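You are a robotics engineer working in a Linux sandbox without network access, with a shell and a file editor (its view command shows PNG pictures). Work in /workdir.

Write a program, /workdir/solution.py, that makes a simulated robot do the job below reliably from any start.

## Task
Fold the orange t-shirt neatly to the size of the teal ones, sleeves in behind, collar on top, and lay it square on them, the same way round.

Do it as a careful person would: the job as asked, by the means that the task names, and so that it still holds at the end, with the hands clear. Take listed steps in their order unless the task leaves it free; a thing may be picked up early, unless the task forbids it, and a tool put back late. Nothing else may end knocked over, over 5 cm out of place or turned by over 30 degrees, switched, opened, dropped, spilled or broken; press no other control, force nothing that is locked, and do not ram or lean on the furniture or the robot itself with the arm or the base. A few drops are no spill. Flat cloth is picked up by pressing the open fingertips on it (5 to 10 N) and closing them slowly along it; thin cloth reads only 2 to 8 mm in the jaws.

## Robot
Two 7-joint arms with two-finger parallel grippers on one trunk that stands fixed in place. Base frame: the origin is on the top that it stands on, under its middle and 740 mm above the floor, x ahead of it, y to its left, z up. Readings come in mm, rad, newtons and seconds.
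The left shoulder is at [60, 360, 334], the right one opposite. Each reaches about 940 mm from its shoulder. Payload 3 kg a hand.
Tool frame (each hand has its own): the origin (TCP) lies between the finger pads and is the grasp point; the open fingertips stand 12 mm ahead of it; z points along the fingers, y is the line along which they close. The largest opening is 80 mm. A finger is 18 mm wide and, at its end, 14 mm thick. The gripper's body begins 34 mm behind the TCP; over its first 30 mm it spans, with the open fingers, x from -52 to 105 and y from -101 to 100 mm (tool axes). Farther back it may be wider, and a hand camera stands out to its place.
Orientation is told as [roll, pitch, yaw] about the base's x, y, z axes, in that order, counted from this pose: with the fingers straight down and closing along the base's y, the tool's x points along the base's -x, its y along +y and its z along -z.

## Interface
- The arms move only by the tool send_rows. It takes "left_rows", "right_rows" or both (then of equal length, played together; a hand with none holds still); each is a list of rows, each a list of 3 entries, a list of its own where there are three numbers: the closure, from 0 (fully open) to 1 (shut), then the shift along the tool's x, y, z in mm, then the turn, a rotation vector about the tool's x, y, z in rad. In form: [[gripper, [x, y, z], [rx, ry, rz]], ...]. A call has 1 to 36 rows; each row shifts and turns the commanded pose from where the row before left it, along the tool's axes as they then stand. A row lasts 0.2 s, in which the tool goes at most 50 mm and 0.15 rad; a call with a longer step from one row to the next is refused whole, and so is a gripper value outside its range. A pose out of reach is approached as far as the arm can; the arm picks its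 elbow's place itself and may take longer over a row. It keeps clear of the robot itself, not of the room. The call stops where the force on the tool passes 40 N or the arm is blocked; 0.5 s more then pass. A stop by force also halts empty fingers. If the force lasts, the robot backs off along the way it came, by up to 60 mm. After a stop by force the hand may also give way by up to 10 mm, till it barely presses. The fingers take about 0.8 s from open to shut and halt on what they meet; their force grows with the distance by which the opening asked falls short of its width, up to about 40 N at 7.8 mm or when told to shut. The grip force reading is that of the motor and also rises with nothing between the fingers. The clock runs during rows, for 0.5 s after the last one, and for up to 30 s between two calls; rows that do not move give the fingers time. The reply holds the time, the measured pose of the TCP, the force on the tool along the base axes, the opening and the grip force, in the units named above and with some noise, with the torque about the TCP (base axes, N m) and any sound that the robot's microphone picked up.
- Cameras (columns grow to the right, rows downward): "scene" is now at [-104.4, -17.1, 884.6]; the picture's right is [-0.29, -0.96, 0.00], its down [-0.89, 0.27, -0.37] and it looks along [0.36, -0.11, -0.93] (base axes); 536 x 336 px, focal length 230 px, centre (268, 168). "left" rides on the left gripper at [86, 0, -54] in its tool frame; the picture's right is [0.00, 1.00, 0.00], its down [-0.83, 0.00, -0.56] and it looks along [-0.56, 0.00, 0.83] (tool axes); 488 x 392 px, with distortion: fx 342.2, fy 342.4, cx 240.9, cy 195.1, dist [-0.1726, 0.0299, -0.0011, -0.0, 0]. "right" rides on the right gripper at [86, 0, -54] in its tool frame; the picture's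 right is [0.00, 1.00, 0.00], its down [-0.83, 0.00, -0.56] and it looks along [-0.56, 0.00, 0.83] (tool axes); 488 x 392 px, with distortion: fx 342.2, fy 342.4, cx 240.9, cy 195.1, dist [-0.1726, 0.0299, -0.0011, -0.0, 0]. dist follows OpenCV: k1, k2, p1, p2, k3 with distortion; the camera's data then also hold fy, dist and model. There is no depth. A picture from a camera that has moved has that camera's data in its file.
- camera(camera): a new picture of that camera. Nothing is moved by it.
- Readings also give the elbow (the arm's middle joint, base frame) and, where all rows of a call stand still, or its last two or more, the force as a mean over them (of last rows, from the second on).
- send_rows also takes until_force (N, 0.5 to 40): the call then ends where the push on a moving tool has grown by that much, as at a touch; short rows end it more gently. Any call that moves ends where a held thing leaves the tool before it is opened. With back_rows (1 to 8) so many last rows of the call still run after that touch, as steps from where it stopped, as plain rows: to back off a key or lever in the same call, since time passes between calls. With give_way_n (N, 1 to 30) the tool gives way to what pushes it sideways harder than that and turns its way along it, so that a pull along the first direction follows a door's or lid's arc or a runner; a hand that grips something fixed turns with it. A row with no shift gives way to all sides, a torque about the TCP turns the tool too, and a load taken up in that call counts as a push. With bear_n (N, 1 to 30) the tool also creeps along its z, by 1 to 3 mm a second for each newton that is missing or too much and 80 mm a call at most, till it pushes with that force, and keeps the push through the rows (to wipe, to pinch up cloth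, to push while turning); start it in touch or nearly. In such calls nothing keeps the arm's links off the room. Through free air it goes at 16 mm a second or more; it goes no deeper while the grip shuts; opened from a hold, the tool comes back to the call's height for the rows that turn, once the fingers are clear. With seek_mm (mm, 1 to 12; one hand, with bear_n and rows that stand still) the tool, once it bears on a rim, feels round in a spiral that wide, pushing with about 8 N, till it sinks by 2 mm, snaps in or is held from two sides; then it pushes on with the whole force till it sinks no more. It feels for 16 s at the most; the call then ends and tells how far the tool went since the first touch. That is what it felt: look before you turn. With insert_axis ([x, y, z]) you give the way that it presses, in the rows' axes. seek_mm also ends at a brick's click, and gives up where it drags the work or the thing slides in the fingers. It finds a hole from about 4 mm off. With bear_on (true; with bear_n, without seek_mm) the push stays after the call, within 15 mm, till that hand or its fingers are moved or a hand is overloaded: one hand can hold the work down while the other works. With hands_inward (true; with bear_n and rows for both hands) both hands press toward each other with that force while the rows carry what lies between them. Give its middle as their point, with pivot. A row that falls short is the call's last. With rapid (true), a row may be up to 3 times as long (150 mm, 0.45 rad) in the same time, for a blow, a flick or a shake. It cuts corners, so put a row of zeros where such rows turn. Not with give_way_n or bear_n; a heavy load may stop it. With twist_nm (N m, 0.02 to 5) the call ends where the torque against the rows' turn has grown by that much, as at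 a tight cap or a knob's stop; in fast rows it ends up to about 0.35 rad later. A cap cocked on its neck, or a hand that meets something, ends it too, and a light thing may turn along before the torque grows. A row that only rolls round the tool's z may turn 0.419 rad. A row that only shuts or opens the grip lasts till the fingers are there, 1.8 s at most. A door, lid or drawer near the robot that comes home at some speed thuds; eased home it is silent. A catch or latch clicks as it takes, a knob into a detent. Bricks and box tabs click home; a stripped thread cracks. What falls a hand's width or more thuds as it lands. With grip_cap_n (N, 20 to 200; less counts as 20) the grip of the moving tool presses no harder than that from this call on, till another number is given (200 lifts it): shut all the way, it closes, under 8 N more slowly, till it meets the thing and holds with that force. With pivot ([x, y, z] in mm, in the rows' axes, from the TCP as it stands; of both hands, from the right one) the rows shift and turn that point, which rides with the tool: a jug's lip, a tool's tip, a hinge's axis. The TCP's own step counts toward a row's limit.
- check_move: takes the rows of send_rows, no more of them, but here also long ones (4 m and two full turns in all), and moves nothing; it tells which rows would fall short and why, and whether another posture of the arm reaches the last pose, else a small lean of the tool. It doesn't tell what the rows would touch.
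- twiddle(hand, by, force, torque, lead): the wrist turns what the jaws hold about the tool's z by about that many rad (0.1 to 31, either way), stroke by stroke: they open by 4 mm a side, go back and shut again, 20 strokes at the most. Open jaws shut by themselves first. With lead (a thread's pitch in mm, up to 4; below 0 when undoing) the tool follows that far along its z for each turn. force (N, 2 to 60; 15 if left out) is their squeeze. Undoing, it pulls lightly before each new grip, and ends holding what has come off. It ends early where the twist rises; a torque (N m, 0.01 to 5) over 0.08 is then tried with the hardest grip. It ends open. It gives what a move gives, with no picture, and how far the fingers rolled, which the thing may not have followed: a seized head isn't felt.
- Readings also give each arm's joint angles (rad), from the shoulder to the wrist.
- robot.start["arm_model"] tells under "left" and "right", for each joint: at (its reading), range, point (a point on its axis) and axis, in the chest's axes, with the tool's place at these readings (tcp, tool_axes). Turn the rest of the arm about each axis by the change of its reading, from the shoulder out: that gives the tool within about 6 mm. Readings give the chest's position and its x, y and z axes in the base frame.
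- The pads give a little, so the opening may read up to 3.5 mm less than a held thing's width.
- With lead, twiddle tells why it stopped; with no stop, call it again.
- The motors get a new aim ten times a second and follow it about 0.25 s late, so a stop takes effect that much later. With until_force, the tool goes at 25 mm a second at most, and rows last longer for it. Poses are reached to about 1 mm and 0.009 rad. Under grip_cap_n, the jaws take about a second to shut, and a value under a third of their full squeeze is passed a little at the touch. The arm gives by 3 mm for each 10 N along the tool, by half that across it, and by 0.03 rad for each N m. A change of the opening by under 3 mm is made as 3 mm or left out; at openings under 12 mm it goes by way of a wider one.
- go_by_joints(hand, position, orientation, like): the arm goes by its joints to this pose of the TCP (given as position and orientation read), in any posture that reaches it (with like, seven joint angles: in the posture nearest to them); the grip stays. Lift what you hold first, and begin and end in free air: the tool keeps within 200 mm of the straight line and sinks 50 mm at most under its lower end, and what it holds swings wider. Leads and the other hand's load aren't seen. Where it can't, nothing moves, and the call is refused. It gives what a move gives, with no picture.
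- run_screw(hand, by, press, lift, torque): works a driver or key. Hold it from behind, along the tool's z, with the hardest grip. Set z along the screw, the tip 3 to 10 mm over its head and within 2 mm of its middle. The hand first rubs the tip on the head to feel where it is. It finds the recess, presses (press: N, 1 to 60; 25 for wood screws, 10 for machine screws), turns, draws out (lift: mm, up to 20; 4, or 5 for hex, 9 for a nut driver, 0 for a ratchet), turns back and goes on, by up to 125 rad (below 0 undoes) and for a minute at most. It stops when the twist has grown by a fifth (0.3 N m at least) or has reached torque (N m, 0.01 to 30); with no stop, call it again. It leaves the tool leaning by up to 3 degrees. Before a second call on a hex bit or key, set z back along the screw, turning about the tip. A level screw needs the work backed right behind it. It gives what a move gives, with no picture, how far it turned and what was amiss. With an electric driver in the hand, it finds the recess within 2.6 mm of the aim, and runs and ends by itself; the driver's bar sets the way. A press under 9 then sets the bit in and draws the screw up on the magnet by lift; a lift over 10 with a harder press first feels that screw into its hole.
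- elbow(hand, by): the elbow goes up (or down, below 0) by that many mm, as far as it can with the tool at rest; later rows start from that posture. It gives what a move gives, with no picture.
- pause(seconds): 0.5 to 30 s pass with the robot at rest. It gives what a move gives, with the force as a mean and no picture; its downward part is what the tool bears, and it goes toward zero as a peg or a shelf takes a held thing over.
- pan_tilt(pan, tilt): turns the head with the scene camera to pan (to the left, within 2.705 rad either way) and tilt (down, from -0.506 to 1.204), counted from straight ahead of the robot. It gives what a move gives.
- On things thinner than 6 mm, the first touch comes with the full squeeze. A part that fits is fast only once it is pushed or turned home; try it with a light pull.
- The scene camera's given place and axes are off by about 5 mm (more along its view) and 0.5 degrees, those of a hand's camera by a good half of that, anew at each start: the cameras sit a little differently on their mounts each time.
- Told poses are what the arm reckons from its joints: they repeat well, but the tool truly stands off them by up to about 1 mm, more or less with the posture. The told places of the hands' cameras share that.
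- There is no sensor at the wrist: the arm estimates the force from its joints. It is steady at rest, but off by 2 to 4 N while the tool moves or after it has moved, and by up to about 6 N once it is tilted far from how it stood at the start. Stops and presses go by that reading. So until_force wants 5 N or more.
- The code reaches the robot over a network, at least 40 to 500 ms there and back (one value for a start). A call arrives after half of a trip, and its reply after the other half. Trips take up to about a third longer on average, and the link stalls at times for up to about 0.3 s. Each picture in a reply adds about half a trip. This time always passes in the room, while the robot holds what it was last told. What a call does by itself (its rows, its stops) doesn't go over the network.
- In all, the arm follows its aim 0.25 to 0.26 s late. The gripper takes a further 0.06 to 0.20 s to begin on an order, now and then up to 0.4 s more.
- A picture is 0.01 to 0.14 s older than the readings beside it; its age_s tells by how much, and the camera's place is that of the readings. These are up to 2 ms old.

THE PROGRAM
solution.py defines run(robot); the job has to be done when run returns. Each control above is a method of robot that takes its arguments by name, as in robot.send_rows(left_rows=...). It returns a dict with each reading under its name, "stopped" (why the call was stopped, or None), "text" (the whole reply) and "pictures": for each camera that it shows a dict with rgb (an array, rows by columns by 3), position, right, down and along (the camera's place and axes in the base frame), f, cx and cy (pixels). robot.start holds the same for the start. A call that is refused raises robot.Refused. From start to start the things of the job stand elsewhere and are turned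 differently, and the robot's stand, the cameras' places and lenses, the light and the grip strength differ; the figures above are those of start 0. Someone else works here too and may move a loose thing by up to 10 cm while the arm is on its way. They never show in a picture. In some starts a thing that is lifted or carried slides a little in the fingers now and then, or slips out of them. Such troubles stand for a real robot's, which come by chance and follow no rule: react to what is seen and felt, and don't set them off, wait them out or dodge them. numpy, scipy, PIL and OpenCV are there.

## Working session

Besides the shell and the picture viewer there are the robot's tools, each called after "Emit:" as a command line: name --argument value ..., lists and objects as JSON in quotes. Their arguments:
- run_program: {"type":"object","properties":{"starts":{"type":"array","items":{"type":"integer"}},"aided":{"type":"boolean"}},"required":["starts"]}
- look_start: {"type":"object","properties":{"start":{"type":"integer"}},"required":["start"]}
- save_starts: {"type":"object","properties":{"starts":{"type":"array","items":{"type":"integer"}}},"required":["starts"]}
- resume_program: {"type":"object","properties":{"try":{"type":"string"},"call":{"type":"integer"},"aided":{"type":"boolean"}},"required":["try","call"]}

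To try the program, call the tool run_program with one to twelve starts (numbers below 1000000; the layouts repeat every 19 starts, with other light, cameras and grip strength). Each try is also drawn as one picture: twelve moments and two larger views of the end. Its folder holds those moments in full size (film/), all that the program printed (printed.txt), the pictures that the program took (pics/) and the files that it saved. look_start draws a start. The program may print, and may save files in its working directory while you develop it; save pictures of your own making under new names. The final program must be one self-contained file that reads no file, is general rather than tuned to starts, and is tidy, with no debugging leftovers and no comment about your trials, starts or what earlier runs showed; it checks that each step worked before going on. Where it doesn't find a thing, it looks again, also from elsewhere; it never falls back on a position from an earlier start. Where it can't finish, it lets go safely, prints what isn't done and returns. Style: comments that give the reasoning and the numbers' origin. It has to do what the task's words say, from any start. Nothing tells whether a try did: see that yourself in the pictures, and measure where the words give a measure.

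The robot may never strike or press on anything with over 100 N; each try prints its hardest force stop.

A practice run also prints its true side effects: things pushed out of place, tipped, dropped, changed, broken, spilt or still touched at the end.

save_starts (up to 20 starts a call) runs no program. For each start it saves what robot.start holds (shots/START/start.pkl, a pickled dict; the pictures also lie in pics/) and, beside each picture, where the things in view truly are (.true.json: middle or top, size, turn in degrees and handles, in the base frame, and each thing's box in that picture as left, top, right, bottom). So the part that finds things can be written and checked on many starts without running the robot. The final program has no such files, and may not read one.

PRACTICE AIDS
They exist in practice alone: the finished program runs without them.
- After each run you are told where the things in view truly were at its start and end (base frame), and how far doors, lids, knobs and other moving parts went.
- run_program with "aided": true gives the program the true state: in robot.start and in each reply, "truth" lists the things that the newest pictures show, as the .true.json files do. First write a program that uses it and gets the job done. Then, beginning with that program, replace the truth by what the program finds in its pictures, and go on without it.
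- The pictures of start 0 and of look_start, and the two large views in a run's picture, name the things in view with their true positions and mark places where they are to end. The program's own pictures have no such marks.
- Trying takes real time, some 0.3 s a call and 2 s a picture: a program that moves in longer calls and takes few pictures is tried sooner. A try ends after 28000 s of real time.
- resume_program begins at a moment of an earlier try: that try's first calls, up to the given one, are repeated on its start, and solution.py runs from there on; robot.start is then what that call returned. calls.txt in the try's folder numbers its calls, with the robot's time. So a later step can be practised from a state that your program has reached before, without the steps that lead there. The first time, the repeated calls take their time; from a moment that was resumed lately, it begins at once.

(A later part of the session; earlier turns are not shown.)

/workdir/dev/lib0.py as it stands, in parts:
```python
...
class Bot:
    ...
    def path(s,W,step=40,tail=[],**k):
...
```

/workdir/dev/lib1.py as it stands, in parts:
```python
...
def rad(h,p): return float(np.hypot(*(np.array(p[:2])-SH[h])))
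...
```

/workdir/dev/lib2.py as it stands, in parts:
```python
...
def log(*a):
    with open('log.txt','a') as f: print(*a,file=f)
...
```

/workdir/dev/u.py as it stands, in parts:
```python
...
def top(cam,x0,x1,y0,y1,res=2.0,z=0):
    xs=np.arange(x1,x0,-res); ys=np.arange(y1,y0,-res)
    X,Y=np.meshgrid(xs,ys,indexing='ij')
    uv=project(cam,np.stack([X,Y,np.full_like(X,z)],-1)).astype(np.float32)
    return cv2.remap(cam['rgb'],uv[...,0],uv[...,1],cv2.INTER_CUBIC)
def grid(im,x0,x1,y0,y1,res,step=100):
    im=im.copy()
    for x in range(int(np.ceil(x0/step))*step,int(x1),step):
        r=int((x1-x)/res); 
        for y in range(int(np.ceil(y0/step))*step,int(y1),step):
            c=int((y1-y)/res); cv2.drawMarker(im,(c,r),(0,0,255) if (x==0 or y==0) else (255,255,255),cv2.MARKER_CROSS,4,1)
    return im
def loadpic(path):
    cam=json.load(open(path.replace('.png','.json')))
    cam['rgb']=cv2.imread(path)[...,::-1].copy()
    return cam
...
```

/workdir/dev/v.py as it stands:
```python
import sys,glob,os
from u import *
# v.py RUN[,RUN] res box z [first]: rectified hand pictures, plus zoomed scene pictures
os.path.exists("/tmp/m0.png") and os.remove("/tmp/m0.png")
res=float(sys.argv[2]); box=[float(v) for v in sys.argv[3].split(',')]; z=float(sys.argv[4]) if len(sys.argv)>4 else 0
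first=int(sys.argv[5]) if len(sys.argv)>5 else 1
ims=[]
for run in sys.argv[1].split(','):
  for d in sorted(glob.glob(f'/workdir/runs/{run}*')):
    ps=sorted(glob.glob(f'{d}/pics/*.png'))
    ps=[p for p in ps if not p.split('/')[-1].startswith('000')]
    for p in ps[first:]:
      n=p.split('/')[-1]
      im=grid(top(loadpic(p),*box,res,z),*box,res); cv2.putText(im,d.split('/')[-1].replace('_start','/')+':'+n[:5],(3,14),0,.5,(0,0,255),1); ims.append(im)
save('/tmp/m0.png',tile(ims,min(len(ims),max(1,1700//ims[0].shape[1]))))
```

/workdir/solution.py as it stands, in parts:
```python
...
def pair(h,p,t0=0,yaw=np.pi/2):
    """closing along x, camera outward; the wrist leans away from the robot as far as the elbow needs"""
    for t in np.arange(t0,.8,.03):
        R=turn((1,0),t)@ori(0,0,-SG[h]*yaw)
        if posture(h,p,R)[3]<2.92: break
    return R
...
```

View /tmp/m0.png

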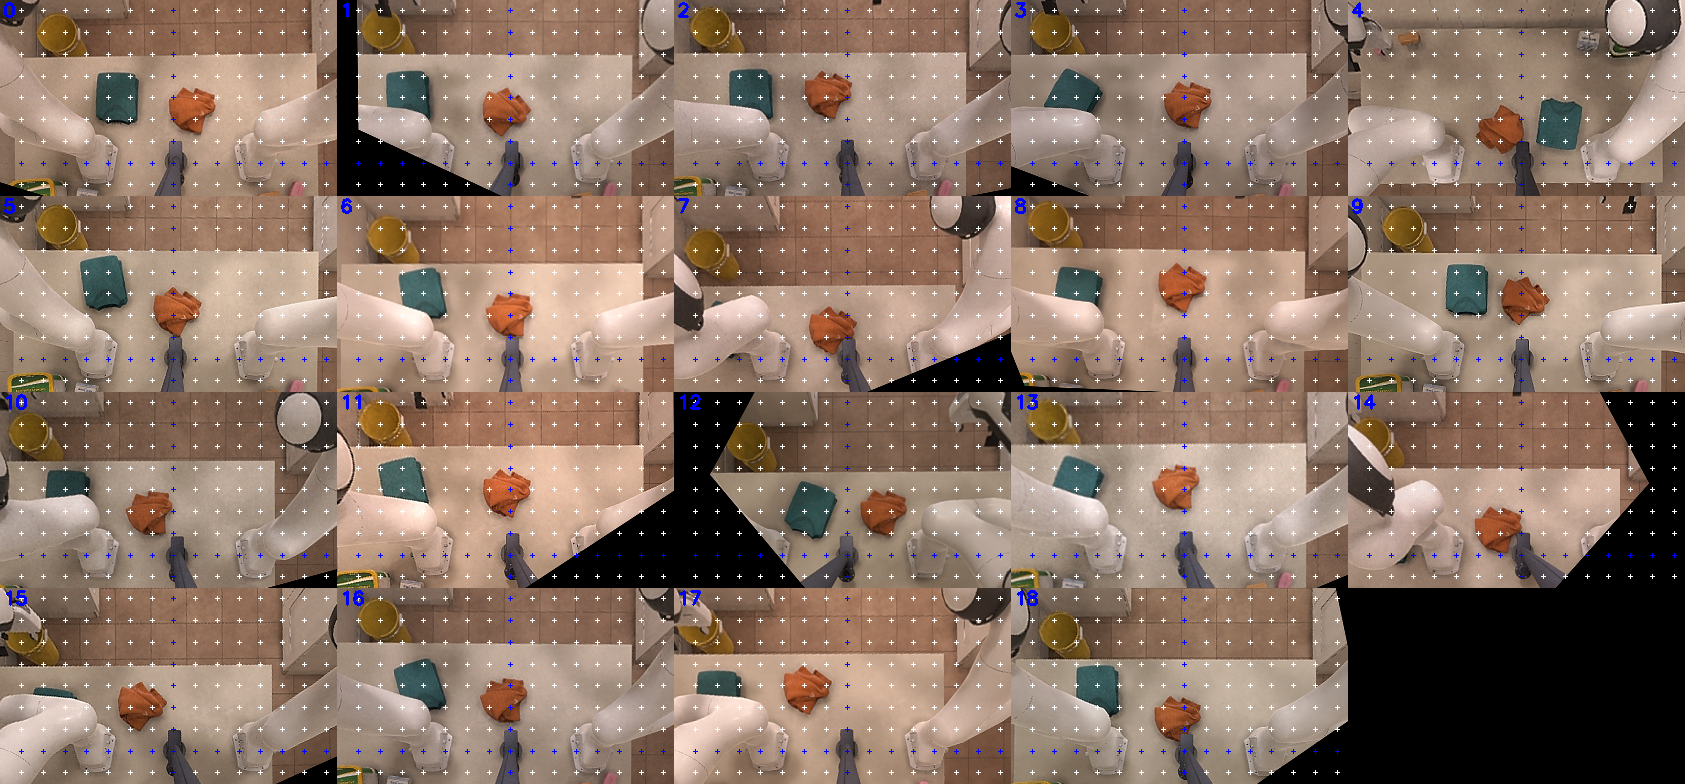

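```bash
cd /workdir/dev; python - <<'E'
from u import *
import glob
np.set_printoptions(precision=2,suppress=True)
def lr(c): c=np.asarray(c,float)+2; return np.array([np.log(c[0]/c[1]),np.log(c[1]/c[2]),c.mean()])
for i in range(19):
    d=pickle.load(open(f'../shots/{i}/start.pkl','rb')); c=d['pictures']['scene']
    T=json.load(open(glob.glob(f'../shots/{i}/pics/*scene.true.json')[0]))
    T=T if isinstance(T,list) else T.get('things',T)
    def med(x,y,r=30,z=0): return np.median(top(c,x-r,x+r,y-r,y+r,4,z).reshape(-1,3),0)
    o=[t for t in T if 'orange' in t['name']][0]['centre']; tl=[t for t in T if 'teal' in t['name']]
    tab=lr(med(280,-260 if i not in(12,4) else -330 if i==12 else 280,20))
    print(i,'table',tab,'orange',lr(med(o[0],o[1]))-tab*[1,1,0],'floor',lr(med(650,0))-tab*[1,1,0],'teal',lr(med(tl[0]['centre'][0]+70,tl[0]['centre'][1],15,40))-tab*[1,1,0] if tl else None)
print(T)
E
```

```text
0 table [  0.16   0.14 186.67] orange [  0.52   0.51 105.  ] floor [  0.15   0.11 109.  ] teal None
1 table [  0.13   0.1  165.  ] orange [ 0.54  0.53 91.67] floor [  0.13   0.1  125.33] teal [-0.54 -0.11 79.33]
2 table [  0.14   0.1  162.  ] orange [ 0.53  0.5  88.67] floor [  0.15   0.1  120.  ] teal [-0.57 -0.1  62.67]
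3 table [  0.13   0.09 157.67] orange [ 0.54  0.52 87.33] floor [  0.15   0.1  110.  ] teal [-0.57 -0.1  67.33]
4 table [  0.14   0.17 138.  ] orange [ 0.53  0.49 91.33] floor [ 0.04 -0.01 97.67] teal None
5 table [  0.12   0.13 194.17] orange [  0.53   0.54 103.  ] floor [  0.13   0.06 124.67] teal None
6 table [  0.17   0.13 191.33] orange [  0.49   0.49 126.67] floor [  0.13   0.11 134.  ] teal [-0.52 -0.11 94.17]
7 table [  0.17   0.11 179.83] orange [ 0.53  0.54 99.  ] floor [  0.16   0.11 122.  ] teal [ -0.04  -0.07 219.67]
8 table [  0.19   0.15 152.33] orange [  0.51   0.49 105.  ] floor [  0.14   0.09 112.33] teal [-0.55 -0.13 70.33]
9 table [  0.13   0.11 189.33] orange [ 0.55  0.56 86.  ] floor [  0.14   0.11 115.33] teal [-0.55 -0.11 87.5 ]
10 table [  0.11   0.1  170.33] orange [ 0.53  0.52 89.33] floor [ 0.16  0.12 96.67] teal [-0.56 -0.08 56.83]
11 table [  0.18   0.14 198.33] orange [  0.53   0.51 111.67] floor [  0.14   0.1  134.33] teal [-0.54 -0.11 90.  ]
12 table [  0.13   0.15 141.67] orange [ 0.52  0.5  88.  ] floor [ 0.12  0.06 98.  ] teal None
13 table [  0.1    0.08 190.67] orange [  0.52   0.48 116.33] floor [  0.13   0.09 132.33] teal [-0.55 -0.12 89.33]
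14 table [  0.16   0.1  191.67] orange [ 0.54  0.51 95.67] floor [  0.16   0.13 109.  ] teal [  0.01  -0.02 135.  ]
15 table [  0.12   0.11 180.67] orange [ 0.53  0.55 83.67] floor [  0.16   0.12 114.33] teal [ -0.11  -0.08 128.  ]
16 table [  0.12   0.09 171.  ] orange [ 0.54  0.52 91.67] floor [  0.15   0.09 111.  ] teal [-0.56 -0.11 69.17]
17 table [  0.17   0.14 173.67] orange [ 0.54  0.52 96.  ] floor [  0.14   0.1  128.  ] teal [-0.51 -0.1  71.33]
18 table [  0.1    0.11 180.  ] orange [  0.52   0.51 100.67] floor [  0.13   0.12 123.33] teal [-0.53 -0.11 82.67]
[{'name': 'orange t-shirt', 'centre': [159.0, 45.0, 22.0], 'corners': [[268.0, 73.0, 15.0], [146.0, 139.0, 16.0], [56.0, 3.0, 11.0], [226.0, -65.0, 5.0]], 'top_z': 65.0, 'own_corners': [[207.0, 73.0, 3.0], [156.0, 39.0, 2.0], [120.0, 103.0, 1.0], [214.0, -65.0, 2.0]], 'lies_open': 0.22, 'neck': [117.0, 5.0, 2.0], 'box': [280, 173, 337, 221]}, {'name': 'folded teal t-shirt', 'centre': [286.0, 403.0, 31.0], 'size': [189.0, 229.0, 21.0], 'yaw': 92.0, 'tilt': 0, 'foot_top_z': [21.0, 42.0], 'box': [228, 102, 278, 153]}, {'name': 'folded teal t-shirt', 'centre': [276.0, 398.0, 10.0], 'size': [189.0, 229.0, 21.0], 'yaw': 89.0, 'tilt': 0, 'foot_top_z': [-2.0, 22.0], 'box': [243, 122, 278, 157]}]
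```

```bash
cd /workdir/dev; ls ../runs | head -30; for r in 001 002 003; do ls ../runs/${r}*/pics | grep png | tr '\n' ' '; echo; done; python - <<'E'
from u import *
import glob
for i in range(19):
    T=json.load(open(glob.glob(f'../shots/{i}/pics/*scene.true.json')[0]))
    o=[t for t in T if 'orange' in t['name']][0]; c=np.array(o['centre'][:2]); d=np.array(o['own_corners'])[:,:2]-c
    print(i,c,c+d[3],np.round(np.hypot(*d.T)),np.round(np.degrees(np.arctan2(d[3,1],d[3,0]))))
E
```

```text
002_start1
003_start0
004_start0
004_start14
004_start4
004_start7
005_start1
005_start10
005_start11
005_start13
005_start15
005_start16
005_start17
005_start18
005_start2
005_start3
005_start6
005_start8
006_start17
007_start17
008_start1
008_start11
008_start13
008_start17
008_start3
008_start8
009_start1
009_start11
009_start13
009_start2

000_left.png 000_right.png 000_scene.png 
000_left.png 000_right.png 000_scene.png 005_left.png 006_right.png 007_scene.png 014_scene.png ls: cannot access '../runs/001*/pics': No such file or directory
Traceback (most recent call last):
  File "<stdin>", line 5, in <module>
TypeError: string indices must be integers, not 'str'
```

```bash
cd /workdir/dev; ls ../runs/004_start*/pics ../runs/005_start1/pics | grep -v json | tr '\n' ' '; python - <<'E'
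from u import *
import glob
for i in range(19):
    T=json.load(open(glob.glob(f'../shots/{i}/pics/*scene.true.json')[0]))
    T=T if isinstance(T,list) else T.get('things',T)
    o=[t for t in T if 'orange' in t['name']][0]; c=np.array(o['centre'][:2]); d=np.array(o['own_corners'])[:,:2]-c
    print(i,c,c+d[3],np.round(np.hypot(*d.T)),np.round(np.degrees(np.arctan2(d[3,1],d[3,0]))))
E
python v.py 003 1 0,500,-300,200 0 0
```

```text
../runs/004_start0/pics: 000_left.png 000_right.png 000_scene.png 026_right.png 028_right.png 030_right.png 031_scene.png  ../runs/004_start14/pics: 000_left.png 000_right.png 000_scene.png 026_right.png 028_right.png 030_right.png 031_scene.png  ../runs/004_start4/pics: 000_left.png 000_right.png 000_scene.png 025_right.png 027_right.png 030_right.png 031_scene.png  ../runs/004_start7/pics: 000_left.png 000_right.png 000_scene.png 026_right.png 029_right.png 031_right.png 032_scene.png  ../runs/005_start1/pics: 000_left.png 000_right.png 000_scene.png 009_scene.png 011_left.png 012_scene.png 020_scene.png 022_right.png 0 [232. -69.] [ 291. -177.] [ 56.   7.  70. 123.] -61.0
1 [226.  44.] [228. -79.] [ 55.   7.  71. 123.] -89.0
2 [295.  92.] [341. -22.] [ 55.   7.  70. 123.] -68.0
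3 [256.  -8.] [ 318. -114.] [ 55.   8.  71. 123.] -60.0
4 [150.  89.] [129. 210.] [ 56.   7.  70. 123.] 100.0
5 [210.   5.] [ 243. -113.] [ 56.   6.  70. 123.] -74.0
6 [199.  16.] [278. -79.] [ 55.   7.  70. 124.] -50.0
7 [132.  84.] [159. -36.] [ 55.   7.  70. 123.] -77.0
8 [316.  21.] [356. -95.] [ 56.   7.  70. 123.] -71.0
9 [269.   4.] [ 264. -119.] [ 56.   7.  70. 123.] -92.0
10 [193. 124.] [280.  37.] [ 55.   7.  70. 123.] -45.0
11 [271.  30.] [317. -84.] [ 55.   7.  70. 123.] -68.0
12 [ 198. -156.] [ 257. -264.] [ 56.   7.  70. 123.] -61.0
13 [288.  42.] [371. -49.] [ 55.   7.  70. 123.] -48.0
14 [107. 114.] [166.   6.] [ 56.   7.  70. 123.] -61.0
15 [202. 158.] [213.  36.] [ 56.   6.  71. 122.] -85.0
16 [223.  33.] [310. -55.] [ 55.   7.  70. 124.] -45.0
17 [272. 190.] [303.  71.] [ 56.   6.  71. 123.] -75.0
18 [159.  45.] [214. -65.] [ 56.   7.  70. 123.] -63.0
```

View /tmp/m0.png

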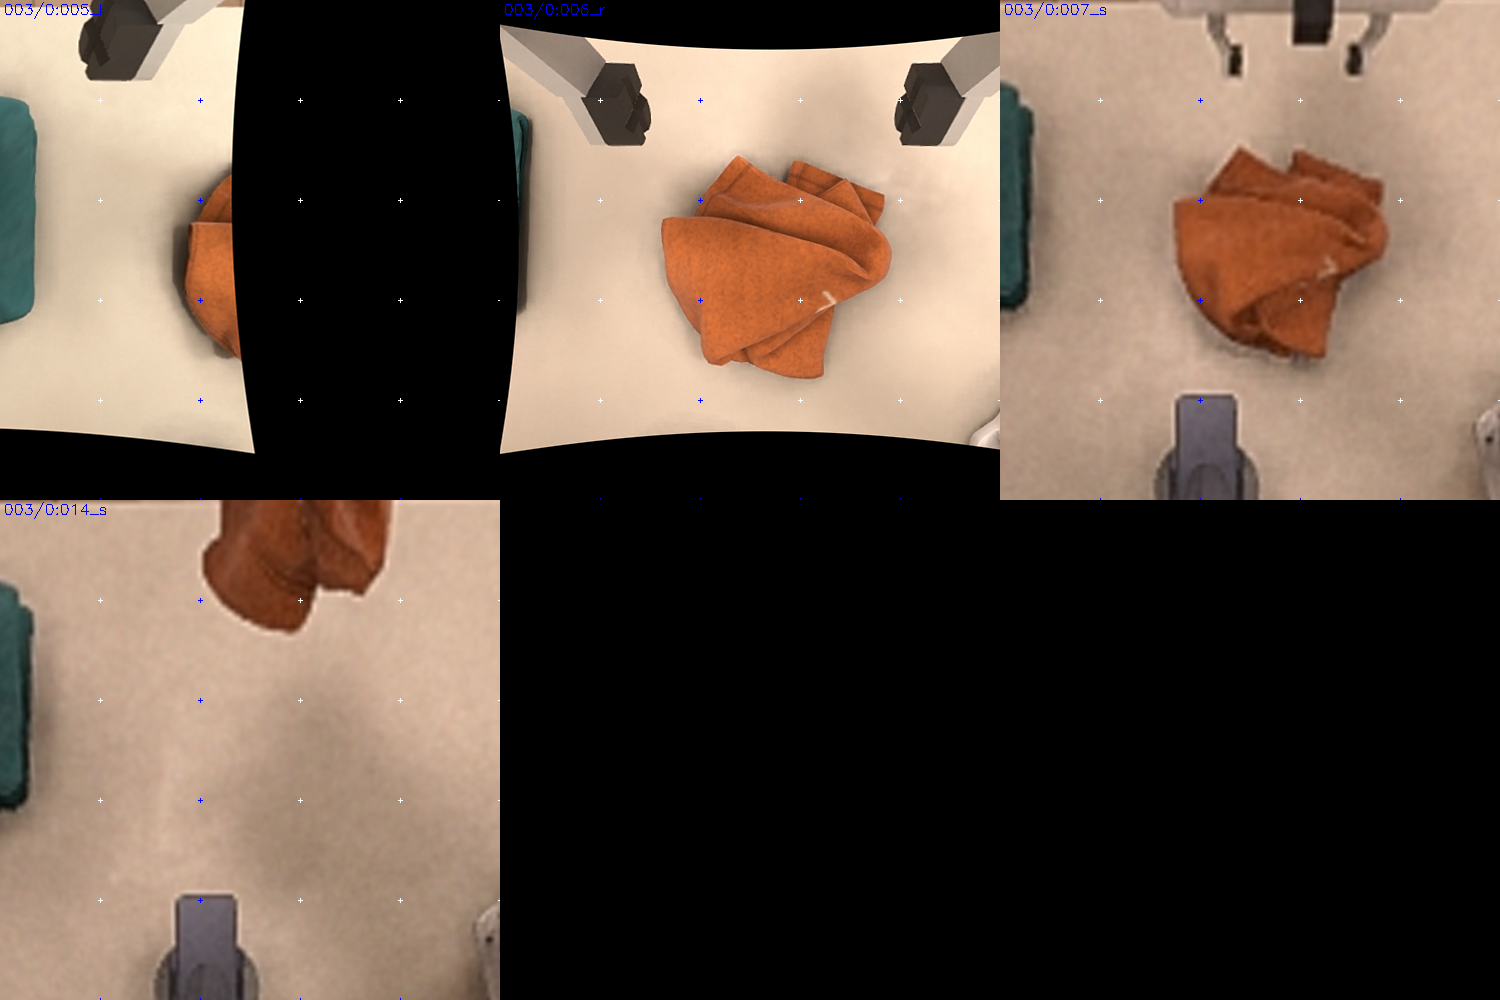

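```bash
mkdir -p /workdir/src; cd /workdir/src; cat > a_base.py <<'E'
import cv2
import numpy as np
from scipy import ndimage
from scipy.spatial.transform import Rotation

# Lengths are in mm and angles in rad, in the base frame. A hand's place is
# that of its fingertips, which stand 12 mm ahead of the TCP.
SIDE = {"left": 1, "right": -1}
SHOULDER = {"left": np.array([60.0, 360.0]), "right": np.array([60.0, -360.0])}
TIP = 12.0
DOWN = np.diag([-1.0, 1.0, -1.0])  # tool axes with the fingers straight down


class Trouble(Exception):
    """A step did not give what the next one needs."""


# ---------------------------------------------------------------- geometry

def vec(*values):
    return np.array(values, float)


def norm(v):
    return float(np.linalg.norm(v))


def unit(v):
    return np.asarray(v, float) / max(norm(v), 1e-9)


def heading(v):
    return float(np.arctan2(v[1], v[0]))


def way(angle):
    return vec(np.cos(angle), np.sin(angle))


def left_of(v):
    return vec(-v[1], v[0])


def wrap(angle):
    return (angle + np.pi) % (2 * np.pi) - np.pi


def other(hand):
    return "right" if hand == "left" else "left"


def tool_axes(roll=0.0, pitch=0.0, yaw=0.0):
    return Rotation.from_euler("xyz", [roll, pitch, yaw]).as_matrix() @ DOWN


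def lean(toward, angle):
    """The turn that tips the wrist over the fingertips toward a direction."""
    return Rotation.from_rotvec(angle * vec(*left_of(toward), 0)).as_matrix()


def posture(hand, tip, axes):
    """Joint angles with the elbow up, for a wrist that leans in the arm's plane.

    From the arm model: the last joints lie 219 mm behind the fingertips and
    88 mm aside; upper arm and forearm span 326.6 and 392.8 mm, and their
    offsets at the elbow add 0.255 and 0.467 rad.
    """
    wrist = vec(*tip) - 219 * axes[:, 2] - [*SHOULDER[hand], 334]
    swing = heading(wrist)
    tilt = np.arctan2(-axes[:2, 2] @ way(swing), -axes[2, 2])
    out, up = norm(wrist[:2]) - 88 * np.cos(tilt), wrist[2] + 88 * np.sin(tilt)
    upper, fore, span = 326.6, 392.8, np.hypot(out, up)

    def corner(a, b, opposite):
        return np.arccos(np.clip((a * a + b * b - opposite ** 2) / (2 * a * b), -1, 1))

    q4 = np.pi + 0.467 - corner(upper, fore, span)
    q2 = np.pi / 2 - np.arctan2(up, out) - corner(upper, span, fore) - 0.255
    yaw = heading(-(lean(way(swing), -tilt) @ axes)[:, 0])
    q7 = wrap(SIDE[hand] * (yaw - swing) + np.pi / 4) - np.pi / 4
    return [float(q) for q in (-SIDE[hand] * swing, q2, 0, q4, 0, np.pi - q2 - q4 + tilt, q7)]


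def eased(hand, tip, axes, toward=None, least=0.0):
    """Lean the wrist away from the shoulder till the elbow (stop: 3.04) has room."""
    if toward is None:
        toward = unit(vec(*tip[:2]) - SHOULDER[hand])
    for angle in np.arange(least, 0.8, 0.03):
        leaning = lean(toward, angle) @ axes
        if posture(hand, tip, leaning)[3] < 2.92:
            break
    return leaning


def trail(height, length):
    """How far behind the hands the end of a dragged cloth lies.

    The hanging part is a catenary, held taut by the friction (0.3) of the part
    that lies.
    """
    lying = np.linspace(1, length, 400)
    a = 0.3 * lying
    i = np.argmin(abs(lying + np.sqrt(height ** 2 + 2 * a * height) - length))
    return lying[i] + a[i] * np.arccosh(1 + height / a[i])


def height_for(distance, length):
    return min(range(40, int(length), 5), key=lambda z: abs(trail(z, length) - distance))


E
cat > b_see.py <<'E'
# ------------------------------------------------------------------ seeing

CELL = 2.0                   # mm a cell in the views from above
CORNER = vec(-240.0, -800.0)  # base x, y of cell 0, 0; rows run along x
CELLS = (500, 830)


def project(picture, points):
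    """Pixels of base-frame points; far outside the picture where it can't see them."""
    rays = points - np.asarray(picture["position"])
    depth = rays @ np.asarray(picture["along"])
    x, y = (rays @ np.asarray(picture[k]) / np.maximum(depth, 1e-3) for k in ("right", "down"))
    r2 = np.minimum(x * x + y * y, 99)
    if "dist" in picture:
        k1, k2, p1, p2, k3 = picture["dist"]
        k = 1 + r2 * (k1 + r2 * (k2 + r2 * k3))
        x, y = (x * k + 2 * p1 * x * y + p2 * (r2 + 2 * x * x),
                y * k + 2 * p2 * x * y + p1 * (r2 + 2 * y * y))
    pixels = np.stack([picture["cx"] + picture["f"] * x,
                       picture["cy"] + picture.get("fy", picture["f"]) * y], -1)
    pixels[(depth < 1) | (r2 > (1.3 if "dist" in picture else 9))] = -1e4
    return pixels.astype(np.float32)


def sample(picture, places, height):
    """Colours of a 2-D array of x, y places at a height; black where unseen."""
    points = np.concatenate([places, np.full(places.shape[:-1] + (1,), float(height))], -1)
    pixels = project(picture, points)
    return cv2.remap(picture["rgb"], pixels[..., 0], pixels[..., 1], cv2.INTER_LINEAR).astype(np.float32)


def disc(radius):
    size = 2 * int(round(radius / CELL)) + 1
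    return cv2.getStructuringElement(cv2.MORPH_ELLIPSE, (size, size))


def morph(mask, operation, radius):
    return cv2.morphologyEx(mask.astype(np.uint8), operation, disc(radius)) > 0


def places_of(mask):
    return CORNER + CELL * np.argwhere(mask)


def at(grid, places):
    cells = np.rint((np.asarray(places) - CORNER) / CELL).astype(int)
    cells = np.clip(cells, 0, np.array(CELLS) - 1)
    return grid[cells[..., 0], cells[..., 1]]


PLACES = CORNER + CELL * np.moveaxis(np.indices(CELLS), 0, -1)


class Patch:
    """The largest piece of a mask, with its holes (a print, a shadow) filled."""

    def __init__(self, mask):
        labels, count = ndimage.label(morph(morph(mask, cv2.MORPH_OPEN, 2), cv2.MORPH_CLOSE, 3))
        self.area = 0.0
        self.mask = np.zeros(CELLS, bool)
        if not count:
            return
        self.mask = ndimage.binary_fill_holes(labels == 1 + np.argmax(np.bincount(labels.ravel())[1:]))
        self.points = places_of(self.mask)
        self.area = len(self.points) * CELL ** 2
        self.middle = self.points.mean(0)
        rings, _ = cv2.findContours(self.mask.astype(np.uint8), cv2.RETR_EXTERNAL, cv2.CHAIN_APPROX_NONE)
        ring = CORNER + CELL * max(rings, key=len)[:, 0, ::-1]
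        if np.sum(ring[:, 0] * np.roll(ring[:, 1], -1) - ring[:, 1] * np.roll(ring[:, 0], -1)) < 0:
            ring = ring[::-1]
        ring = ndimage.gaussian_filter1d(ring, 1.0, axis=0, mode="wrap")
        ring = np.vstack([ring, ring[:1]])
        run = np.r_[0, np.cumsum(np.linalg.norm(np.diff(ring, axis=0), axis=1))]
        even = np.arange(0, run[-1], CELL)
        self.outline = np.stack([np.interp(even, run, c) for c in ring.T], -1)  # anticlockwise

    def extreme(self, direction):
        return self.outline[np.argmax(self.outline @ direction)]

    def inward(self, place, radius=45):
        """From a place on the outline toward the cloth around it."""
        near = self.points[np.linalg.norm(self.points - place, axis=1) < radius]
        return unit(near.mean(0) - place)

    def corners(self, least=0.8):
        """Indices into the outline where it turns outward sharply, over 24 mm each way."""
        before = self.outline - np.roll(self.outline, 12, 0)
        after = np.roll(self.outline, -12, 0) - self.outline
        bend = wrap(np.arctan2(after[:, 1], after[:, 0]) - np.arctan2(before[:, 1], before[:, 0]))
        peak = ndimage.maximum_filter1d(bend, 21, mode="wrap")
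        return np.flatnonzero((bend == peak) & (bend > least))


class View:
    """A picture laid flat at one height and sorted by colour.

    Ratios of the channels hardly change with the light. In logs of red to green
    and green to blue, the table has about 0.15, 0.1, the floor 0.3, 0.2, the
    orange cloth 0.65, 0.6 and the teal cloth -0.4, 0.
    """

    def __init__(self, picture, height=3.0):
        self.picture = picture
        self.rgb = sample(picture, PLACES, height)
        self.seen = morph(self.rgb.max(-1) > 0, cv2.MORPH_ERODE, 4)
        red, green, blue = np.moveaxis(np.log(cv2.GaussianBlur(self.rgb, (0, 0), 0.6) + 4), -1, 0)
        self.warmth = red - blue
        self.light = green
        self.orange = self.seen & (red - green > 0.42) & (self.warmth > 0.8)
        self.teal = self.seen & (red - green < -0.14) & (green - blue > -0.15)

    def far_edge(self):
        """Where the table ends ahead, and whether it ends in free air.

        The robot stands square to the table, so the edge is a step that most of
        a row shows: to the warmer floor, or else to the shade at a wall's foot.
        """
        x = PLACES[:, 0, 0]
        plain = (self.seen & ~morph(self.orange | self.teal, cv2.MORPH_DILATE, 8)
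                 & (abs(PLACES[..., 1]) < 330) & (PLACES[..., 0] > 230))
        both = plain[:-6] & plain[6:]
        rows = np.flatnonzero(both.sum(1) > 80)

        def step(grid):
            return np.array([np.median((grid[r + 6] - grid[r])[both[r]]) for r in rows])

        warmer, darker = step(self.warmth), -step(self.light)
        free = warmer.max() > 0.1
        rise = warmer if free else darker
        strong = np.flatnonzero(rise > 0.6 * rise.max())
        return float(np.mean(x[rows[strong[strong < strong[0] + 8]] + 3])), bool(free)


def stitching(view, cloth):
    """How plainly a line of stitches runs 9 to 24 mm inside each point of the outline.

    Cuffs and the hem have one, folds do not. The darkness of the line against
    its two sides is averaged over 44 mm of the outline.
    """
    along = np.roll(cloth.outline, -5, 0) - np.roll(cloth.outline, 5, 0)
    along /= np.linalg.norm(along, axis=1, keepdims=True) + 1e-9
    depths = np.arange(5.0, 29.0)
    inside = cloth.outline[:, None] + depths[None, :, None] * (along @ [[0, 1], [-1, 0]])[:, None]
    red = np.log(sample(view.picture, inside, 3)[..., 0] + 4)
    line = np.minimum(red[:, :-8], red[:, 8:]) - red[:, 4:-4]
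    line = ndimage.maximum_filter1d(np.clip(line, -0.1, 0.12), 3, axis=1)
    return ndimage.uniform_filter1d(line, 22, axis=0, mode="wrap").max(1)


E
cat > c_arms.py <<'E'
# ------------------------------------------------------------------ moving

class Arms:
    """Turns waypoints into rows and keeps track of what the hands were told."""

    def __init__(self, robot):
        self.robot = robot
        self.last = robot.start
        self.aim = {hand: self.pose(hand) for hand in SIDE}
        self.told = {hand: self.gap(hand) if self.gap(hand) > 20 else 0.0 for hand in SIDE}

    def pose(self, hand):
        axes = tool_axes(*self.last[hand + "_orientation"])
        return vec(*self.last[hand + "_position"]) + TIP * axes[:, 2], axes

    def gap(self, hand):
        return self.last[hand + "_finger_gap"]

    def holds(self, hand):
        """Shut on nothing the jaws read 0; on one fold of this cloth, over 1 mm."""
        return self.told[hand] == 0 and 0.6 < self.gap(hand) < 20

    def picture(self, camera):
        return self.robot.camera(camera=camera)["pictures"][camera]

    def _steps(self, ways, pace):
        """Cut waypoints (tip, axes, opening, least rows; None keeps) into rows."""
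        now = {hand: (*self.aim[hand], self.told[hand]) for hand in ways}
        steps = {hand: [] for hand in ways}
        for points in zip(*ways.values()):
            count, legs = 1, {}
            for hand, point in zip(ways, points):
                *goal, least = (list(point) + [None] * 3)[:4]
                tip, axes, opening = (old if new is None else new for old, new in zip(now[hand], goal))
                tip = vec(*tip)
                turn = Rotation.from_matrix(now[hand][1].T @ axes).as_rotvec()
                count = max(count, least or 1, norm(tip - now[hand][0]) / pace, norm(turn) / 0.14)
                legs[hand] = (now[hand], tip, turn, opening)
                now[hand] = (tip, axes, opening)
            count = int(np.ceil(count))
            for hand, ((tip0, axes0, opening0), tip, turn, opening) in legs.items():
                for part in np.arange(1, count + 1) / count:
                    steps[hand].append((tip0 + (tip - tip0) * part,
                                        axes0 @ Rotation.from_rotvec(turn * part).as_matrix(),
                                        opening0 + (opening - opening0) * part))
        return steps

    def _rows(self, hand, steps):
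        tip0, axes0 = self.aim[hand]
        rows = []
        for tip, axes, opening in steps:
            shift = tip - TIP * axes[:, 2] - (tip0 - TIP * axes0[:, 2])
            rows.append([float(np.clip(1 - opening / 80, 0, 1)), (axes0.T @ shift).tolist(),
                         Rotation.from_matrix(axes0.T @ axes).as_rotvec().tolist()])
            tip0, axes0 = tip, axes
        return rows

    def can(self, ways):
        steps = self._steps(ways, 1e4)
        reply = self.robot.check_move(**{hand + "_rows": self._rows(hand, s[:36]) for hand, s in steps.items()})
        return "every row is in reach" in reply["text"]

    def move(self, ways, pace=44, slack=12):
        """Follow the waypoints; a call that ends early is taken up where it ended, once."""
        steps = self._steps(ways, pace)
        while any(steps.values()):
            part = {hand: s[:36] for hand, s in steps.items()}
            steps = {hand: s[36:] for hand, s in steps.items()}
            self.last = self.robot.send_rows(**{hand + "_rows": self._rows(hand, s) for hand, s in part.items()})
            miss = max(norm(self.pose(hand)[0] - s[-1][0]) for hand, s in part.items())
            for hand, s in part.items():
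                self.aim[hand], self.told[hand] = s[-1][:2], s[-1][2]
            if self.last["stopped"] or miss > slack:
                for hand in part:
                    self.aim[hand] = self.pose(hand)
                raise Trouble(self.last["stopped"] or "a hand fell short of its goal")

    def carry(self, ways, pace=36):
        self.move(ways, pace, slack=25)
        if not all(self.holds(hand) for hand in ways):
            raise Trouble("the cloth slipped out of the fingers")

    def jump(self, hand, tip, axes):
        """Go through free air by the joints, into the elbow-up posture."""
        tip = vec(*tip)
        try:
            self.last = self.robot.go_by_joints(
                hand=hand, position=(tip - TIP * axes[:, 2]).tolist(),
                orientation=Rotation.from_matrix(axes @ DOWN).as_euler("xyz").tolist(),
                like=posture(hand, tip, axes))
        except self.robot.Refused:
            return False
        there = norm(self.pose(hand)[0] - tip) < 10
        self.aim[hand] = (tip, axes) if there else self.pose(hand)
        return there

    def park(self, hand):
        """Out to the hand's own side, clear of the other arm and of its camera's view."""
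        tip = vec(440, SIDE[hand] * 480, 320)
        if norm(self.pose(hand)[0] - tip) > 20:
            self.jump(hand, tip, tool_axes(yaw=-SIDE[hand] * 0.5))

    def grips(self, hand, place, across):
        """Tool axes that close level along a direction at a place, handiest first."""
        found = []
        for yaw in (heading(across) - np.pi / 2, heading(across) + np.pi / 2):
            toward = left_of(across) * np.sign(left_of(across) @ (place - SHOULDER[hand]))
            axes = eased(hand, (*place, 40), tool_axes(yaw=yaw), toward)
            joints = posture(hand, (*place, 0), axes)
            # The camera stands out 105 mm, 66 mm behind the fingertips: it has to
            # clear the table and the head's mast.
            camera = vec(*place, 0) + 105 * axes[:, 0] - 66 * axes[:, 2]
            if joints[3] < 3.0 and camera[2] > 22 and axes[2, 2] < -0.8 and -3.4 < joints[6] < 1.85:
                found.append((abs(wrap(yaw)) + 9 * (norm(camera[:2]) < 110), axes))
        return [axes for _, axes in sorted(found, key=lambda pair: pair[0])]

    def hover(self, hand, place, across, turns=(0, 0.5, -0.5, 1.0, -1.0, 1.57)):
        """Bring a hand over a place, closing along a direction or as near to it as it can."""
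        for turn in turns:
            for axes in self.grips(hand, place, way(heading(across) + turn)):
                if self.jump(hand, (*place, 120), axes) and self.can({hand: [((*place, 0),)]}):
                    return
        raise Trouble("the %s hand can't reach the cloth there" % hand)

    def pinch(self, places, opening):
        """From above: press the open fingertips on the cloth with 5 to 10 N and close them.

        The arm gives 3 mm for 10 N, so a goal level with the table presses about
        right; where the force has not risen the hand goes a little deeper.
        """
        level = {hand: 1 + 9 * abs(self.aim[hand][1][2, 0]) for hand in places}
        self.move({hand: [((*p, level[hand] + 50), None, opening), ((*p, level[hand] + 13),)]
                   for hand, p in places.items()})
        free = {hand: self.last[hand + "_ft_force"][2] for hand in places}
        try:
            self.move({hand: [((*p, level[hand]), None, None, 2), (None,)] for hand, p in places.items()})
            for _ in range(2):
                light = {hand: self.last[hand + "_ft_force"][2] - free[hand] < 3 for hand in places}
                if any(light.values()):
                    self.move({hand: [(self.aim[hand][0] - [0, 0, 2 * light[hand]],), (None,)] for hand in places})
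        except Trouble:
            pass  # thick cloth stopped the hand early: it bears on it all the same
        for _ in range(3):
            try:
                self.move({hand: [(None, None, 0.0)] for hand in places})
            except Trouble:
                pass  # a stop by force halts the fingers, so they are told again
            if max(self.gap(hand) for hand in places) < 16:
                break
        if not all(self.holds(hand) for hand in places):
            raise Trouble("a pinch came up empty")


E
cat > d_spread.py <<'E'
# --------------------------------------------------------------- the job

# The flat shirt, as its pictures measure it: from the collar to the hem, across
# the body, and between the places where two hands pinch its cuffs.
LENGTH, WIDTH, CUFF_SPAN = 450.0, 320.0, 430.0
AHEAD = vec(1, 0)


class Job:
    def __init__(self, robot):
        self.arms = Arms(robot)
        self.edge, self.free_edge = 480.0, False
        self.lane = 0.0  # y of the line along which the shirt is laid out

    def look(self, hand, x=None, y=None, z=440):
        """Look straight down from a hand; a pitch of 0.59 undoes its camera's slant."""
        arms = self.arms
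        x = max(self.edge - 85, 340) if x is None else x
        y = self.lane if y is None else y
        if not arms.holds(other(hand)):
            arms.park(other(hand))
        arms.jump(hand, (x, y, z), tool_axes(pitch=0.59))
        view = View(arms.picture(hand))
        on_table = (PLACES[..., 0] > -60) & (PLACES[..., 0] < self.edge + 30)
        return view, Patch(view.orange & on_table)

    def survey(self):
        """Find the table's far edge and a lane that leaves the sleeves clear of the pile."""
        self.arms.robot.pan_tilt(pan=0.0, tilt=1.15)
        view, _ = self.look("right", 400, 0)
        self.edge, self.free_edge = View(self.arms.picture("scene"), 0).far_edge()
        pile = Patch(view.teal)
        if pile.area > 3000 and pile.middle[1] > 0:
            self.lane = float(np.clip(pile.points[:, 1].min() - 235, -130, 0))
        return view

    def unmoved(self, hand, cloth, place):
        """Whether the hovering hand still sees the cloth around a place as it was seen."""
        view = View(self.arms.picture(hand))
        near = view.seen & (np.linalg.norm(PLACES - place, axis=-1) < 45) & (view.light > np.log(45))
        edge = morph(cloth.mask, cv2.MORPH_GRADIENT, 8)
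        near &= ~edge
        return near.sum() < 100 or np.mean(view.orange[near] != cloth.mask[near]) < 0.3

    def both(self, points, yaw, middle=None):
        """Waypoints (x, half span, z, least lean) for two hands side by side."""
        middle = self.lane if middle is None else middle
        ways = {hand: [] for hand in SIDE}
        last = {hand: self.arms.aim[hand][0] for hand in SIDE}
        for x, half, z, *least in points:
            goal = {hand: vec(x, middle + side * half, z) for hand, side in SIDE.items()}
            count = int(np.ceil(max(max(norm(goal[h] - last[h]) for h in SIDE), 1) / 108))
            for hand, side in SIDE.items():
                for part in np.arange(1, count + 1) / count:
                    tip = last[hand] + (goal[hand] - last[hand]) * part
                    ways[hand].append((tip, eased(hand, tip, tool_axes(yaw=-side * yaw), AHEAD, *least)))
            last = goal
        return ways

    def outside(self):
        """An x for the hands at which the cloth hangs free: past the edge, or short of a wall."""
        return self.edge + 60 if self.free_edge else self.edge - 130

    def loose_corner(self, view, cloth):
        """The corner of a heap that is most likely a cuff's or the hem's: far out and stitched."""
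        corners = cloth.corners()
        if not len(corners):
            corners = np.arange(len(cloth.outline))
        stitched = ndimage.maximum_filter1d(stitching(view, cloth), 29, mode="wrap")
        score = np.linalg.norm(cloth.outline[corners] - cloth.middle, axis=1) + 400 * stitched[corners]
        return cloth.outline[corners[np.argmax(score)]]

    def draw_out(self, hand, view, cloth):
        """Hang the shirt from one corner and drag it out along the table into a wedge."""
        arms, side = self.arms, SIDE[hand]
        corner = self.loose_corner(view, cloth)
        inward = cloth.inward(corner)
        place = corner + 17 * inward
        arms.hover(hand, place, unit(inward + unit(cloth.middle - corner)))
        if not self.unmoved(hand, cloth, place):
            raise Trouble("the shirt has been moved")
        arms.pinch({hand: place}, 36)
        # The longest way through the shirt, from a cuff to the far hem corner, is 535 mm.
        x = min(self.edge - 140, 330)
        start, end = self.lane - side * 120, self.lane + side * 300
        way_out = [(*place, 110), (max(x, 300), start + side * 50, 570), (x, start, 500), (340, end, 60)]
        points = [(way_out[0],)]
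        for tip in (way_out[1], way_out[2], (vec(*way_out[2]) + way_out[3]) / 2, way_out[3]):
            points.append((tip, eased(hand, tip, tool_axes())))
        points.insert(2, (None, None, None, 3))
        arms.carry({hand: points}, 42)

    def second_cuff(self, hand, cloth):
        """In the wedge, the lobe that reaches farthest is a hem corner, the next one a sleeve."""
        held = self.arms.aim[other(hand)][0][:2]
        reach = np.linalg.norm(cloth.outline - held, axis=1)
        tops = np.flatnonzero(reach == ndimage.maximum_filter1d(reach, 25, mode="wrap"))
        hem = cloth.outline[np.argmax(reach)]
        across = left_of(unit(hem - held))
        lobes = [i for i in tops if reach[i] > 290 and abs((cloth.outline[i] - hem) @ across) > 70]
        if not lobes:
            raise Trouble("no second sleeve shows")
        return cloth.outline[max(lobes, key=lambda i: reach[i])]

    def lay_by_cuffs(self, hand):
        """Take the other cuff too and lay the shirt down with its hem flat near the far edge."""
        arms = self.arms
        _, cloth = self.look(hand, y=self.lane + SIDE[hand] * 60, z=420)
        cuff = self.second_cuff(hand, cloth)
        inward = cloth.inward(cuff)
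        place = cuff + 17 * inward
        arms.hover(hand, place, inward)
        arms.pinch({hand: place}, 36)
        half, drop = CUFF_SPAN / 2, 345  # the hem hangs 345 mm under the cuffs
        out, near = self.outside(), 260
        taut = height_for(self.edge - 35 - near, drop) if self.free_edge else 200
        arms.carry(self.both([(min(out, 400), half - 25, 330), (out - 40, half, 430), (out, half, 400)], 0), 42)
        dip = [(out, half, 280), (out - 100, half, max(taut, 230))] if self.free_edge else []
        arms.carry(self.both(dip + [(near, half, taut), (215, 130, taut / 2), (185, 115, 45)], 0))
        arms.move({h: [(None, None, 50.0), (arms.aim[h][0] + [10, SIDE[h] * 30, 100],)] for h in SIDE}, slack=40)

    def hem_corners(self, cloth):
        corners = {hand: cloth.extreme(unit((1.3, side))) for hand, side in SIDE.items()}
        hem = corners["left"] - corners["right"]
        line = np.linspace(corners["right"], corners["left"], 30)
        stray = np.linalg.norm(line[:, None] - cloth.outline[None], axis=-1).min(1).max()
        if abs(norm(hem) - WIDTH) > 75 or stray > 35 or abs(hem[0]) > 110:
            raise Trouble("the hem does not lie open")
        return corners

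    def lay_by_hem(self):
        """Hang the shirt from its hem corners and lay it with collar and sleeves flat, far."""
        arms = self.arms
        _, cloth = self.look("right")
        corners = self.hem_corners(cloth)
        inward = {hand: cloth.inward(corner) for hand, corner in corners.items()}
        places = {hand: corners[hand] + 19 * inward[hand] for hand in SIDE}
        arms.jump("right", (400, self.lane - 230, 260), tool_axes(yaw=0.8))
        for hand in SIDE:
            arms.hover(hand, places[hand], inward[hand])
        arms.pinch(places, 36)
        half = min(norm(places["left"] - places["right"]) / 2 + 4, WIDTH / 2 - 12)
        out, near = self.outside(), 185
        taut = height_for(self.edge - 15 - near, LENGTH - 10)
        quarter = np.pi / 2
        arms.carry(self.both([(min(out, 430), half, 120), (min(out, 430), half, 510), (out, half, 500)], quarter), 42)
        dip = [(out, half, 200), (out - 90, half, 70), (max(out - 200, 270), half, 70)] if self.free_edge else []
        arms.carry(self.both(dip + [(near, half, taut), (215, half, 170), (260, half, 105, 0.3),
                                    (200, half, 60, 0.5), (160, half, 26, 0.6)], quarter))
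        arms.move({h: [(None, None, 32.0), (arms.aim[h][0] + [-5, side * 25, 25],),
                       (arms.aim[h][0] + [60, side * 30, 110],)] for h, side in SIDE.items()}, slack=40)

E
cat > z_dev.py <<'E'

# ---- development only
import time as _t
def log(*a):
    with open('log.txt','a') as f: print(*a,file=f)
class Spy:
    def __init__(s,r): s._r=r; s.start=r.start; s.Refused=r.Refused; s.t0=_t.time()
    def __getattr__(s,n):
        f=getattr(s._r,n)
        def g(**k):
            try: L=f(**k)
            except s._r.Refused as e: log('REFUSED',n,k.get('hand'),np.round(k.get('position',0)),str(e)[:160]); raise
            if n=='camera':
                for t in L.get('truth') or []:
                    if 'orange' in t['name']: log('pic',k['camera'],[[int(x) for x in p] for p in t['own_corners']],t['neck'],t['lies_open'],t['top_z']); break
                else: log('pic',k['camera'])
            elif n=='check_move':
                if 'every row is in reach' not in L['text']: log('CANT',L['text'][:250].replace('\n',' '))
            else:
                hs=[h for h in SIDE if h+'_rows' in k or k.get('hand')==h]
                def one(h):
                    q=L[h+'_joint angles']; R=tool_axes(*L[h+'_orientation'])
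                    return '%s %s F%.0f g%.1f u%.0f q%s'%(h[0],np.round(vec(*L[h+'_position'])+12*R[:,2]).astype(int),L[h+'_ft_force'][2],L[h+'_finger_gap'],-10+316*np.sin(q[1])*np.cos(q[0]),np.round(q,1))
                log('jump' if n=='go_by_joints' else n[:4],'t=%.1f r=%.0f'%(L['time'],_t.time()-s.t0),*map(one,hs),(L['stopped'] or '')[:90],*[l[:230] for l in L['text'].split('\n') if 'short' in l])
            return L
        return g
E
cat > t1.py <<'E'
def run(robot):
    j=Job(Spy(robot))
    try:
        view=j.survey(); log('edge',j.edge,j.free_edge,j.lane)
        cloth=Patch(view.orange&(PLACES[...,0]>-60)&(PLACES[...,0]<j.edge))
        j.draw_out('right',view,cloth); log('== cuffs')
        j.lay_by_cuffs('left'); log('== hem')
        j.lay_by_hem(); log('== flat')
        j.look('right')
    except Trouble as e:
        log('TROUBLE',e); j.arms.picture('scene')
E
cat > mk.sh <<'E'
cd /workdir/src; cat [a-y]_*.py > core.py; cat core.py z_dev.py $1 > ../solution.py; python -m py_compile ../solution.py
E
sh mk.sh t1.py; python - <<'E'
import sys; sys.path.insert(0,'/workdir/dev')
from core import *
import pickle,time
from u import loadpic
for i in range(19):
    d=pickle.load(open(f'../shots/{i}/start.pkl','rb')); t=time.time()
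    print(i,View(d['pictures']['scene'],0).far_edge(),round(time.time()-t,2))
v=View(loadpic('../runs/003_start0/pics/006_right.png')); c=Patch(v.orange); s=stitching(v,c)
sm=ndimage.maximum_filter1d(s,29,mode='wrap')
for i in c.corners(): print(np.round(c.outline[i]),round(norm(c.outline[i]-c.middle)),round(float(sm[i]),3))
E
```

```text
0 (499.0, True) 0.07
1 (501.0, True) 0.06
2 (510.0, True) 0.05
3 (505.0, True) 0.05
4 (621.0, False) 0.05
5 (500.0, True) 0.05
6 (442.0, True) 0.05
7 (341.0, True) 0.05
8 (505.0, True) 0.05
9 (488.0, True) 0.05
10 (437.0, True) 0.04
11 (505.0, True) 0.05
12 (385.0, True) 0.05
13 (515.0, True) 0.04
14 (400.0, True) 0.04
15 (397.0, True) 0.04
16 (497.0, True) 0.05
17 (450.0, True) 0.05
18 (424.0, True) 0.04
[ 127. -118.] 119 0.019
[ 302. -181.] 126 0.087
[337. -96.] 103 0.107
[341. -37.] 110 0.091
[278.  35.] 116 0.032
[141. -10.] 115 0.032
```

```bash
cd /workdir/src; python - <<'E'
import sys; sys.path.insert(0,'/workdir/dev')
from core import *
import pickle,json,glob
from u import loadpic
for i in (0,9,5,12,4):
    d=pickle.load(open(f'../shots/{i}/start.pkl','rb')); p=d['pictures']['scene']
    T=json.load(open(glob.glob(f'../shots/{i}/pics/*scene.true.json')[0])); T=T if isinstance(T,list) else T.get('things',T)
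    v=View(p,35); c=Patch(v.teal); print(i,c.points.min(0),c.points.max(0),[ (t['centre'],t['yaw']) for t in T if 'teal' in t['name']])
for f in sorted(glob.glob('../runs/037*/pics/*.png'))+sorted(glob.glob('../runs/004*/pics/0[23]*.png'))+sorted(glob.glob('../runs/010*/pics/02*.png')):
    try: print(f,View(loadpic(f),0).far_edge())
    except Exception as e: print(f,'x')
E
```

```text
0 [174. 162.] [394. 342.] []
9 [190. 154.] [414. 336.] [([312.0, 253.0, 31.0], 89.0), ([302.0, 251.0, 10.0], 86.0)]
5 [216. 208.] [452. 412.] []
12 [72. 52.] [320. 278.] []
4 [  58. -260.] [280. -64.] []
../runs/037_start13/pics/059_scene.png (513.0, True)
../runs/037_start13/pics/066_left.png (488.0, True)
../runs/037_start13/pics/075_left.png (488.0, True)
../runs/037_start13/pics/084_right.png (486.0, True)
../runs/037_start13/pics/091_scene.png (513.0, True)
../runs/004_start0/pics/026_right.png (368.0, False)
../runs/004_start0/pics/028_right.png x
../runs/004_start0/pics/030_right.png x
../runs/004_start0/pics/031_scene.png (502.0, True)
../runs/004_start14/pics/026_right.png (390.0, False)
../runs/004_start14/pics/028_right.png x
../runs/004_start14/pics/030_right.png x
../runs/004_start14/pics/031_scene.png (400.0, True)
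../runs/004_start4/pics/025_right.png (366.0, False)
../runs/004_start4/pics/027_right.png (361.0, False)
../runs/004_start4/pics/030_right.png (367.0, False)
../runs/004_start4/pics/031_scene.png (619.0, False)
../runs/004_start7/pics/026_right.png (350.0, True)
../runs/004_start7/pics/029_right.png x
../runs/004_start7/pics/031_right.png x
../runs/004_start7/pics/032_scene.png (338.0, True)
../runs/010_start11/pics/023_right.png (489.0, True)
../runs/010_start13/pics/023_right.png (487.0, True)
../runs/010_start2/pics/023_right.png (488.0, True)
../runs/010_start3/pics/020_scene.png (504.0, True)
../runs/010_start3/pics/024_right.png (496.0, True)
```

```bash
cd /workdir/src; python - <<'E'
s=open('d_spread.py').read()
s=s.replace("""        self.edge, self.free_edge = View(self.arms.picture("scene"), 0).far_edge()
""","""        self.edge, self.free_edge = View(self.arms.picture("scene"), 0).far_edge()
        closer, free = View(view.picture, 0).far_edge()  # the head's camera errs by up to 25 mm
        self.edge = closer if free and abs(closer - self.edge) < 45 else self.edge - 20
""")
open('d_spread.py','w').write(s)
E
sh mk.sh t1.py
```

```text
(no output)
```

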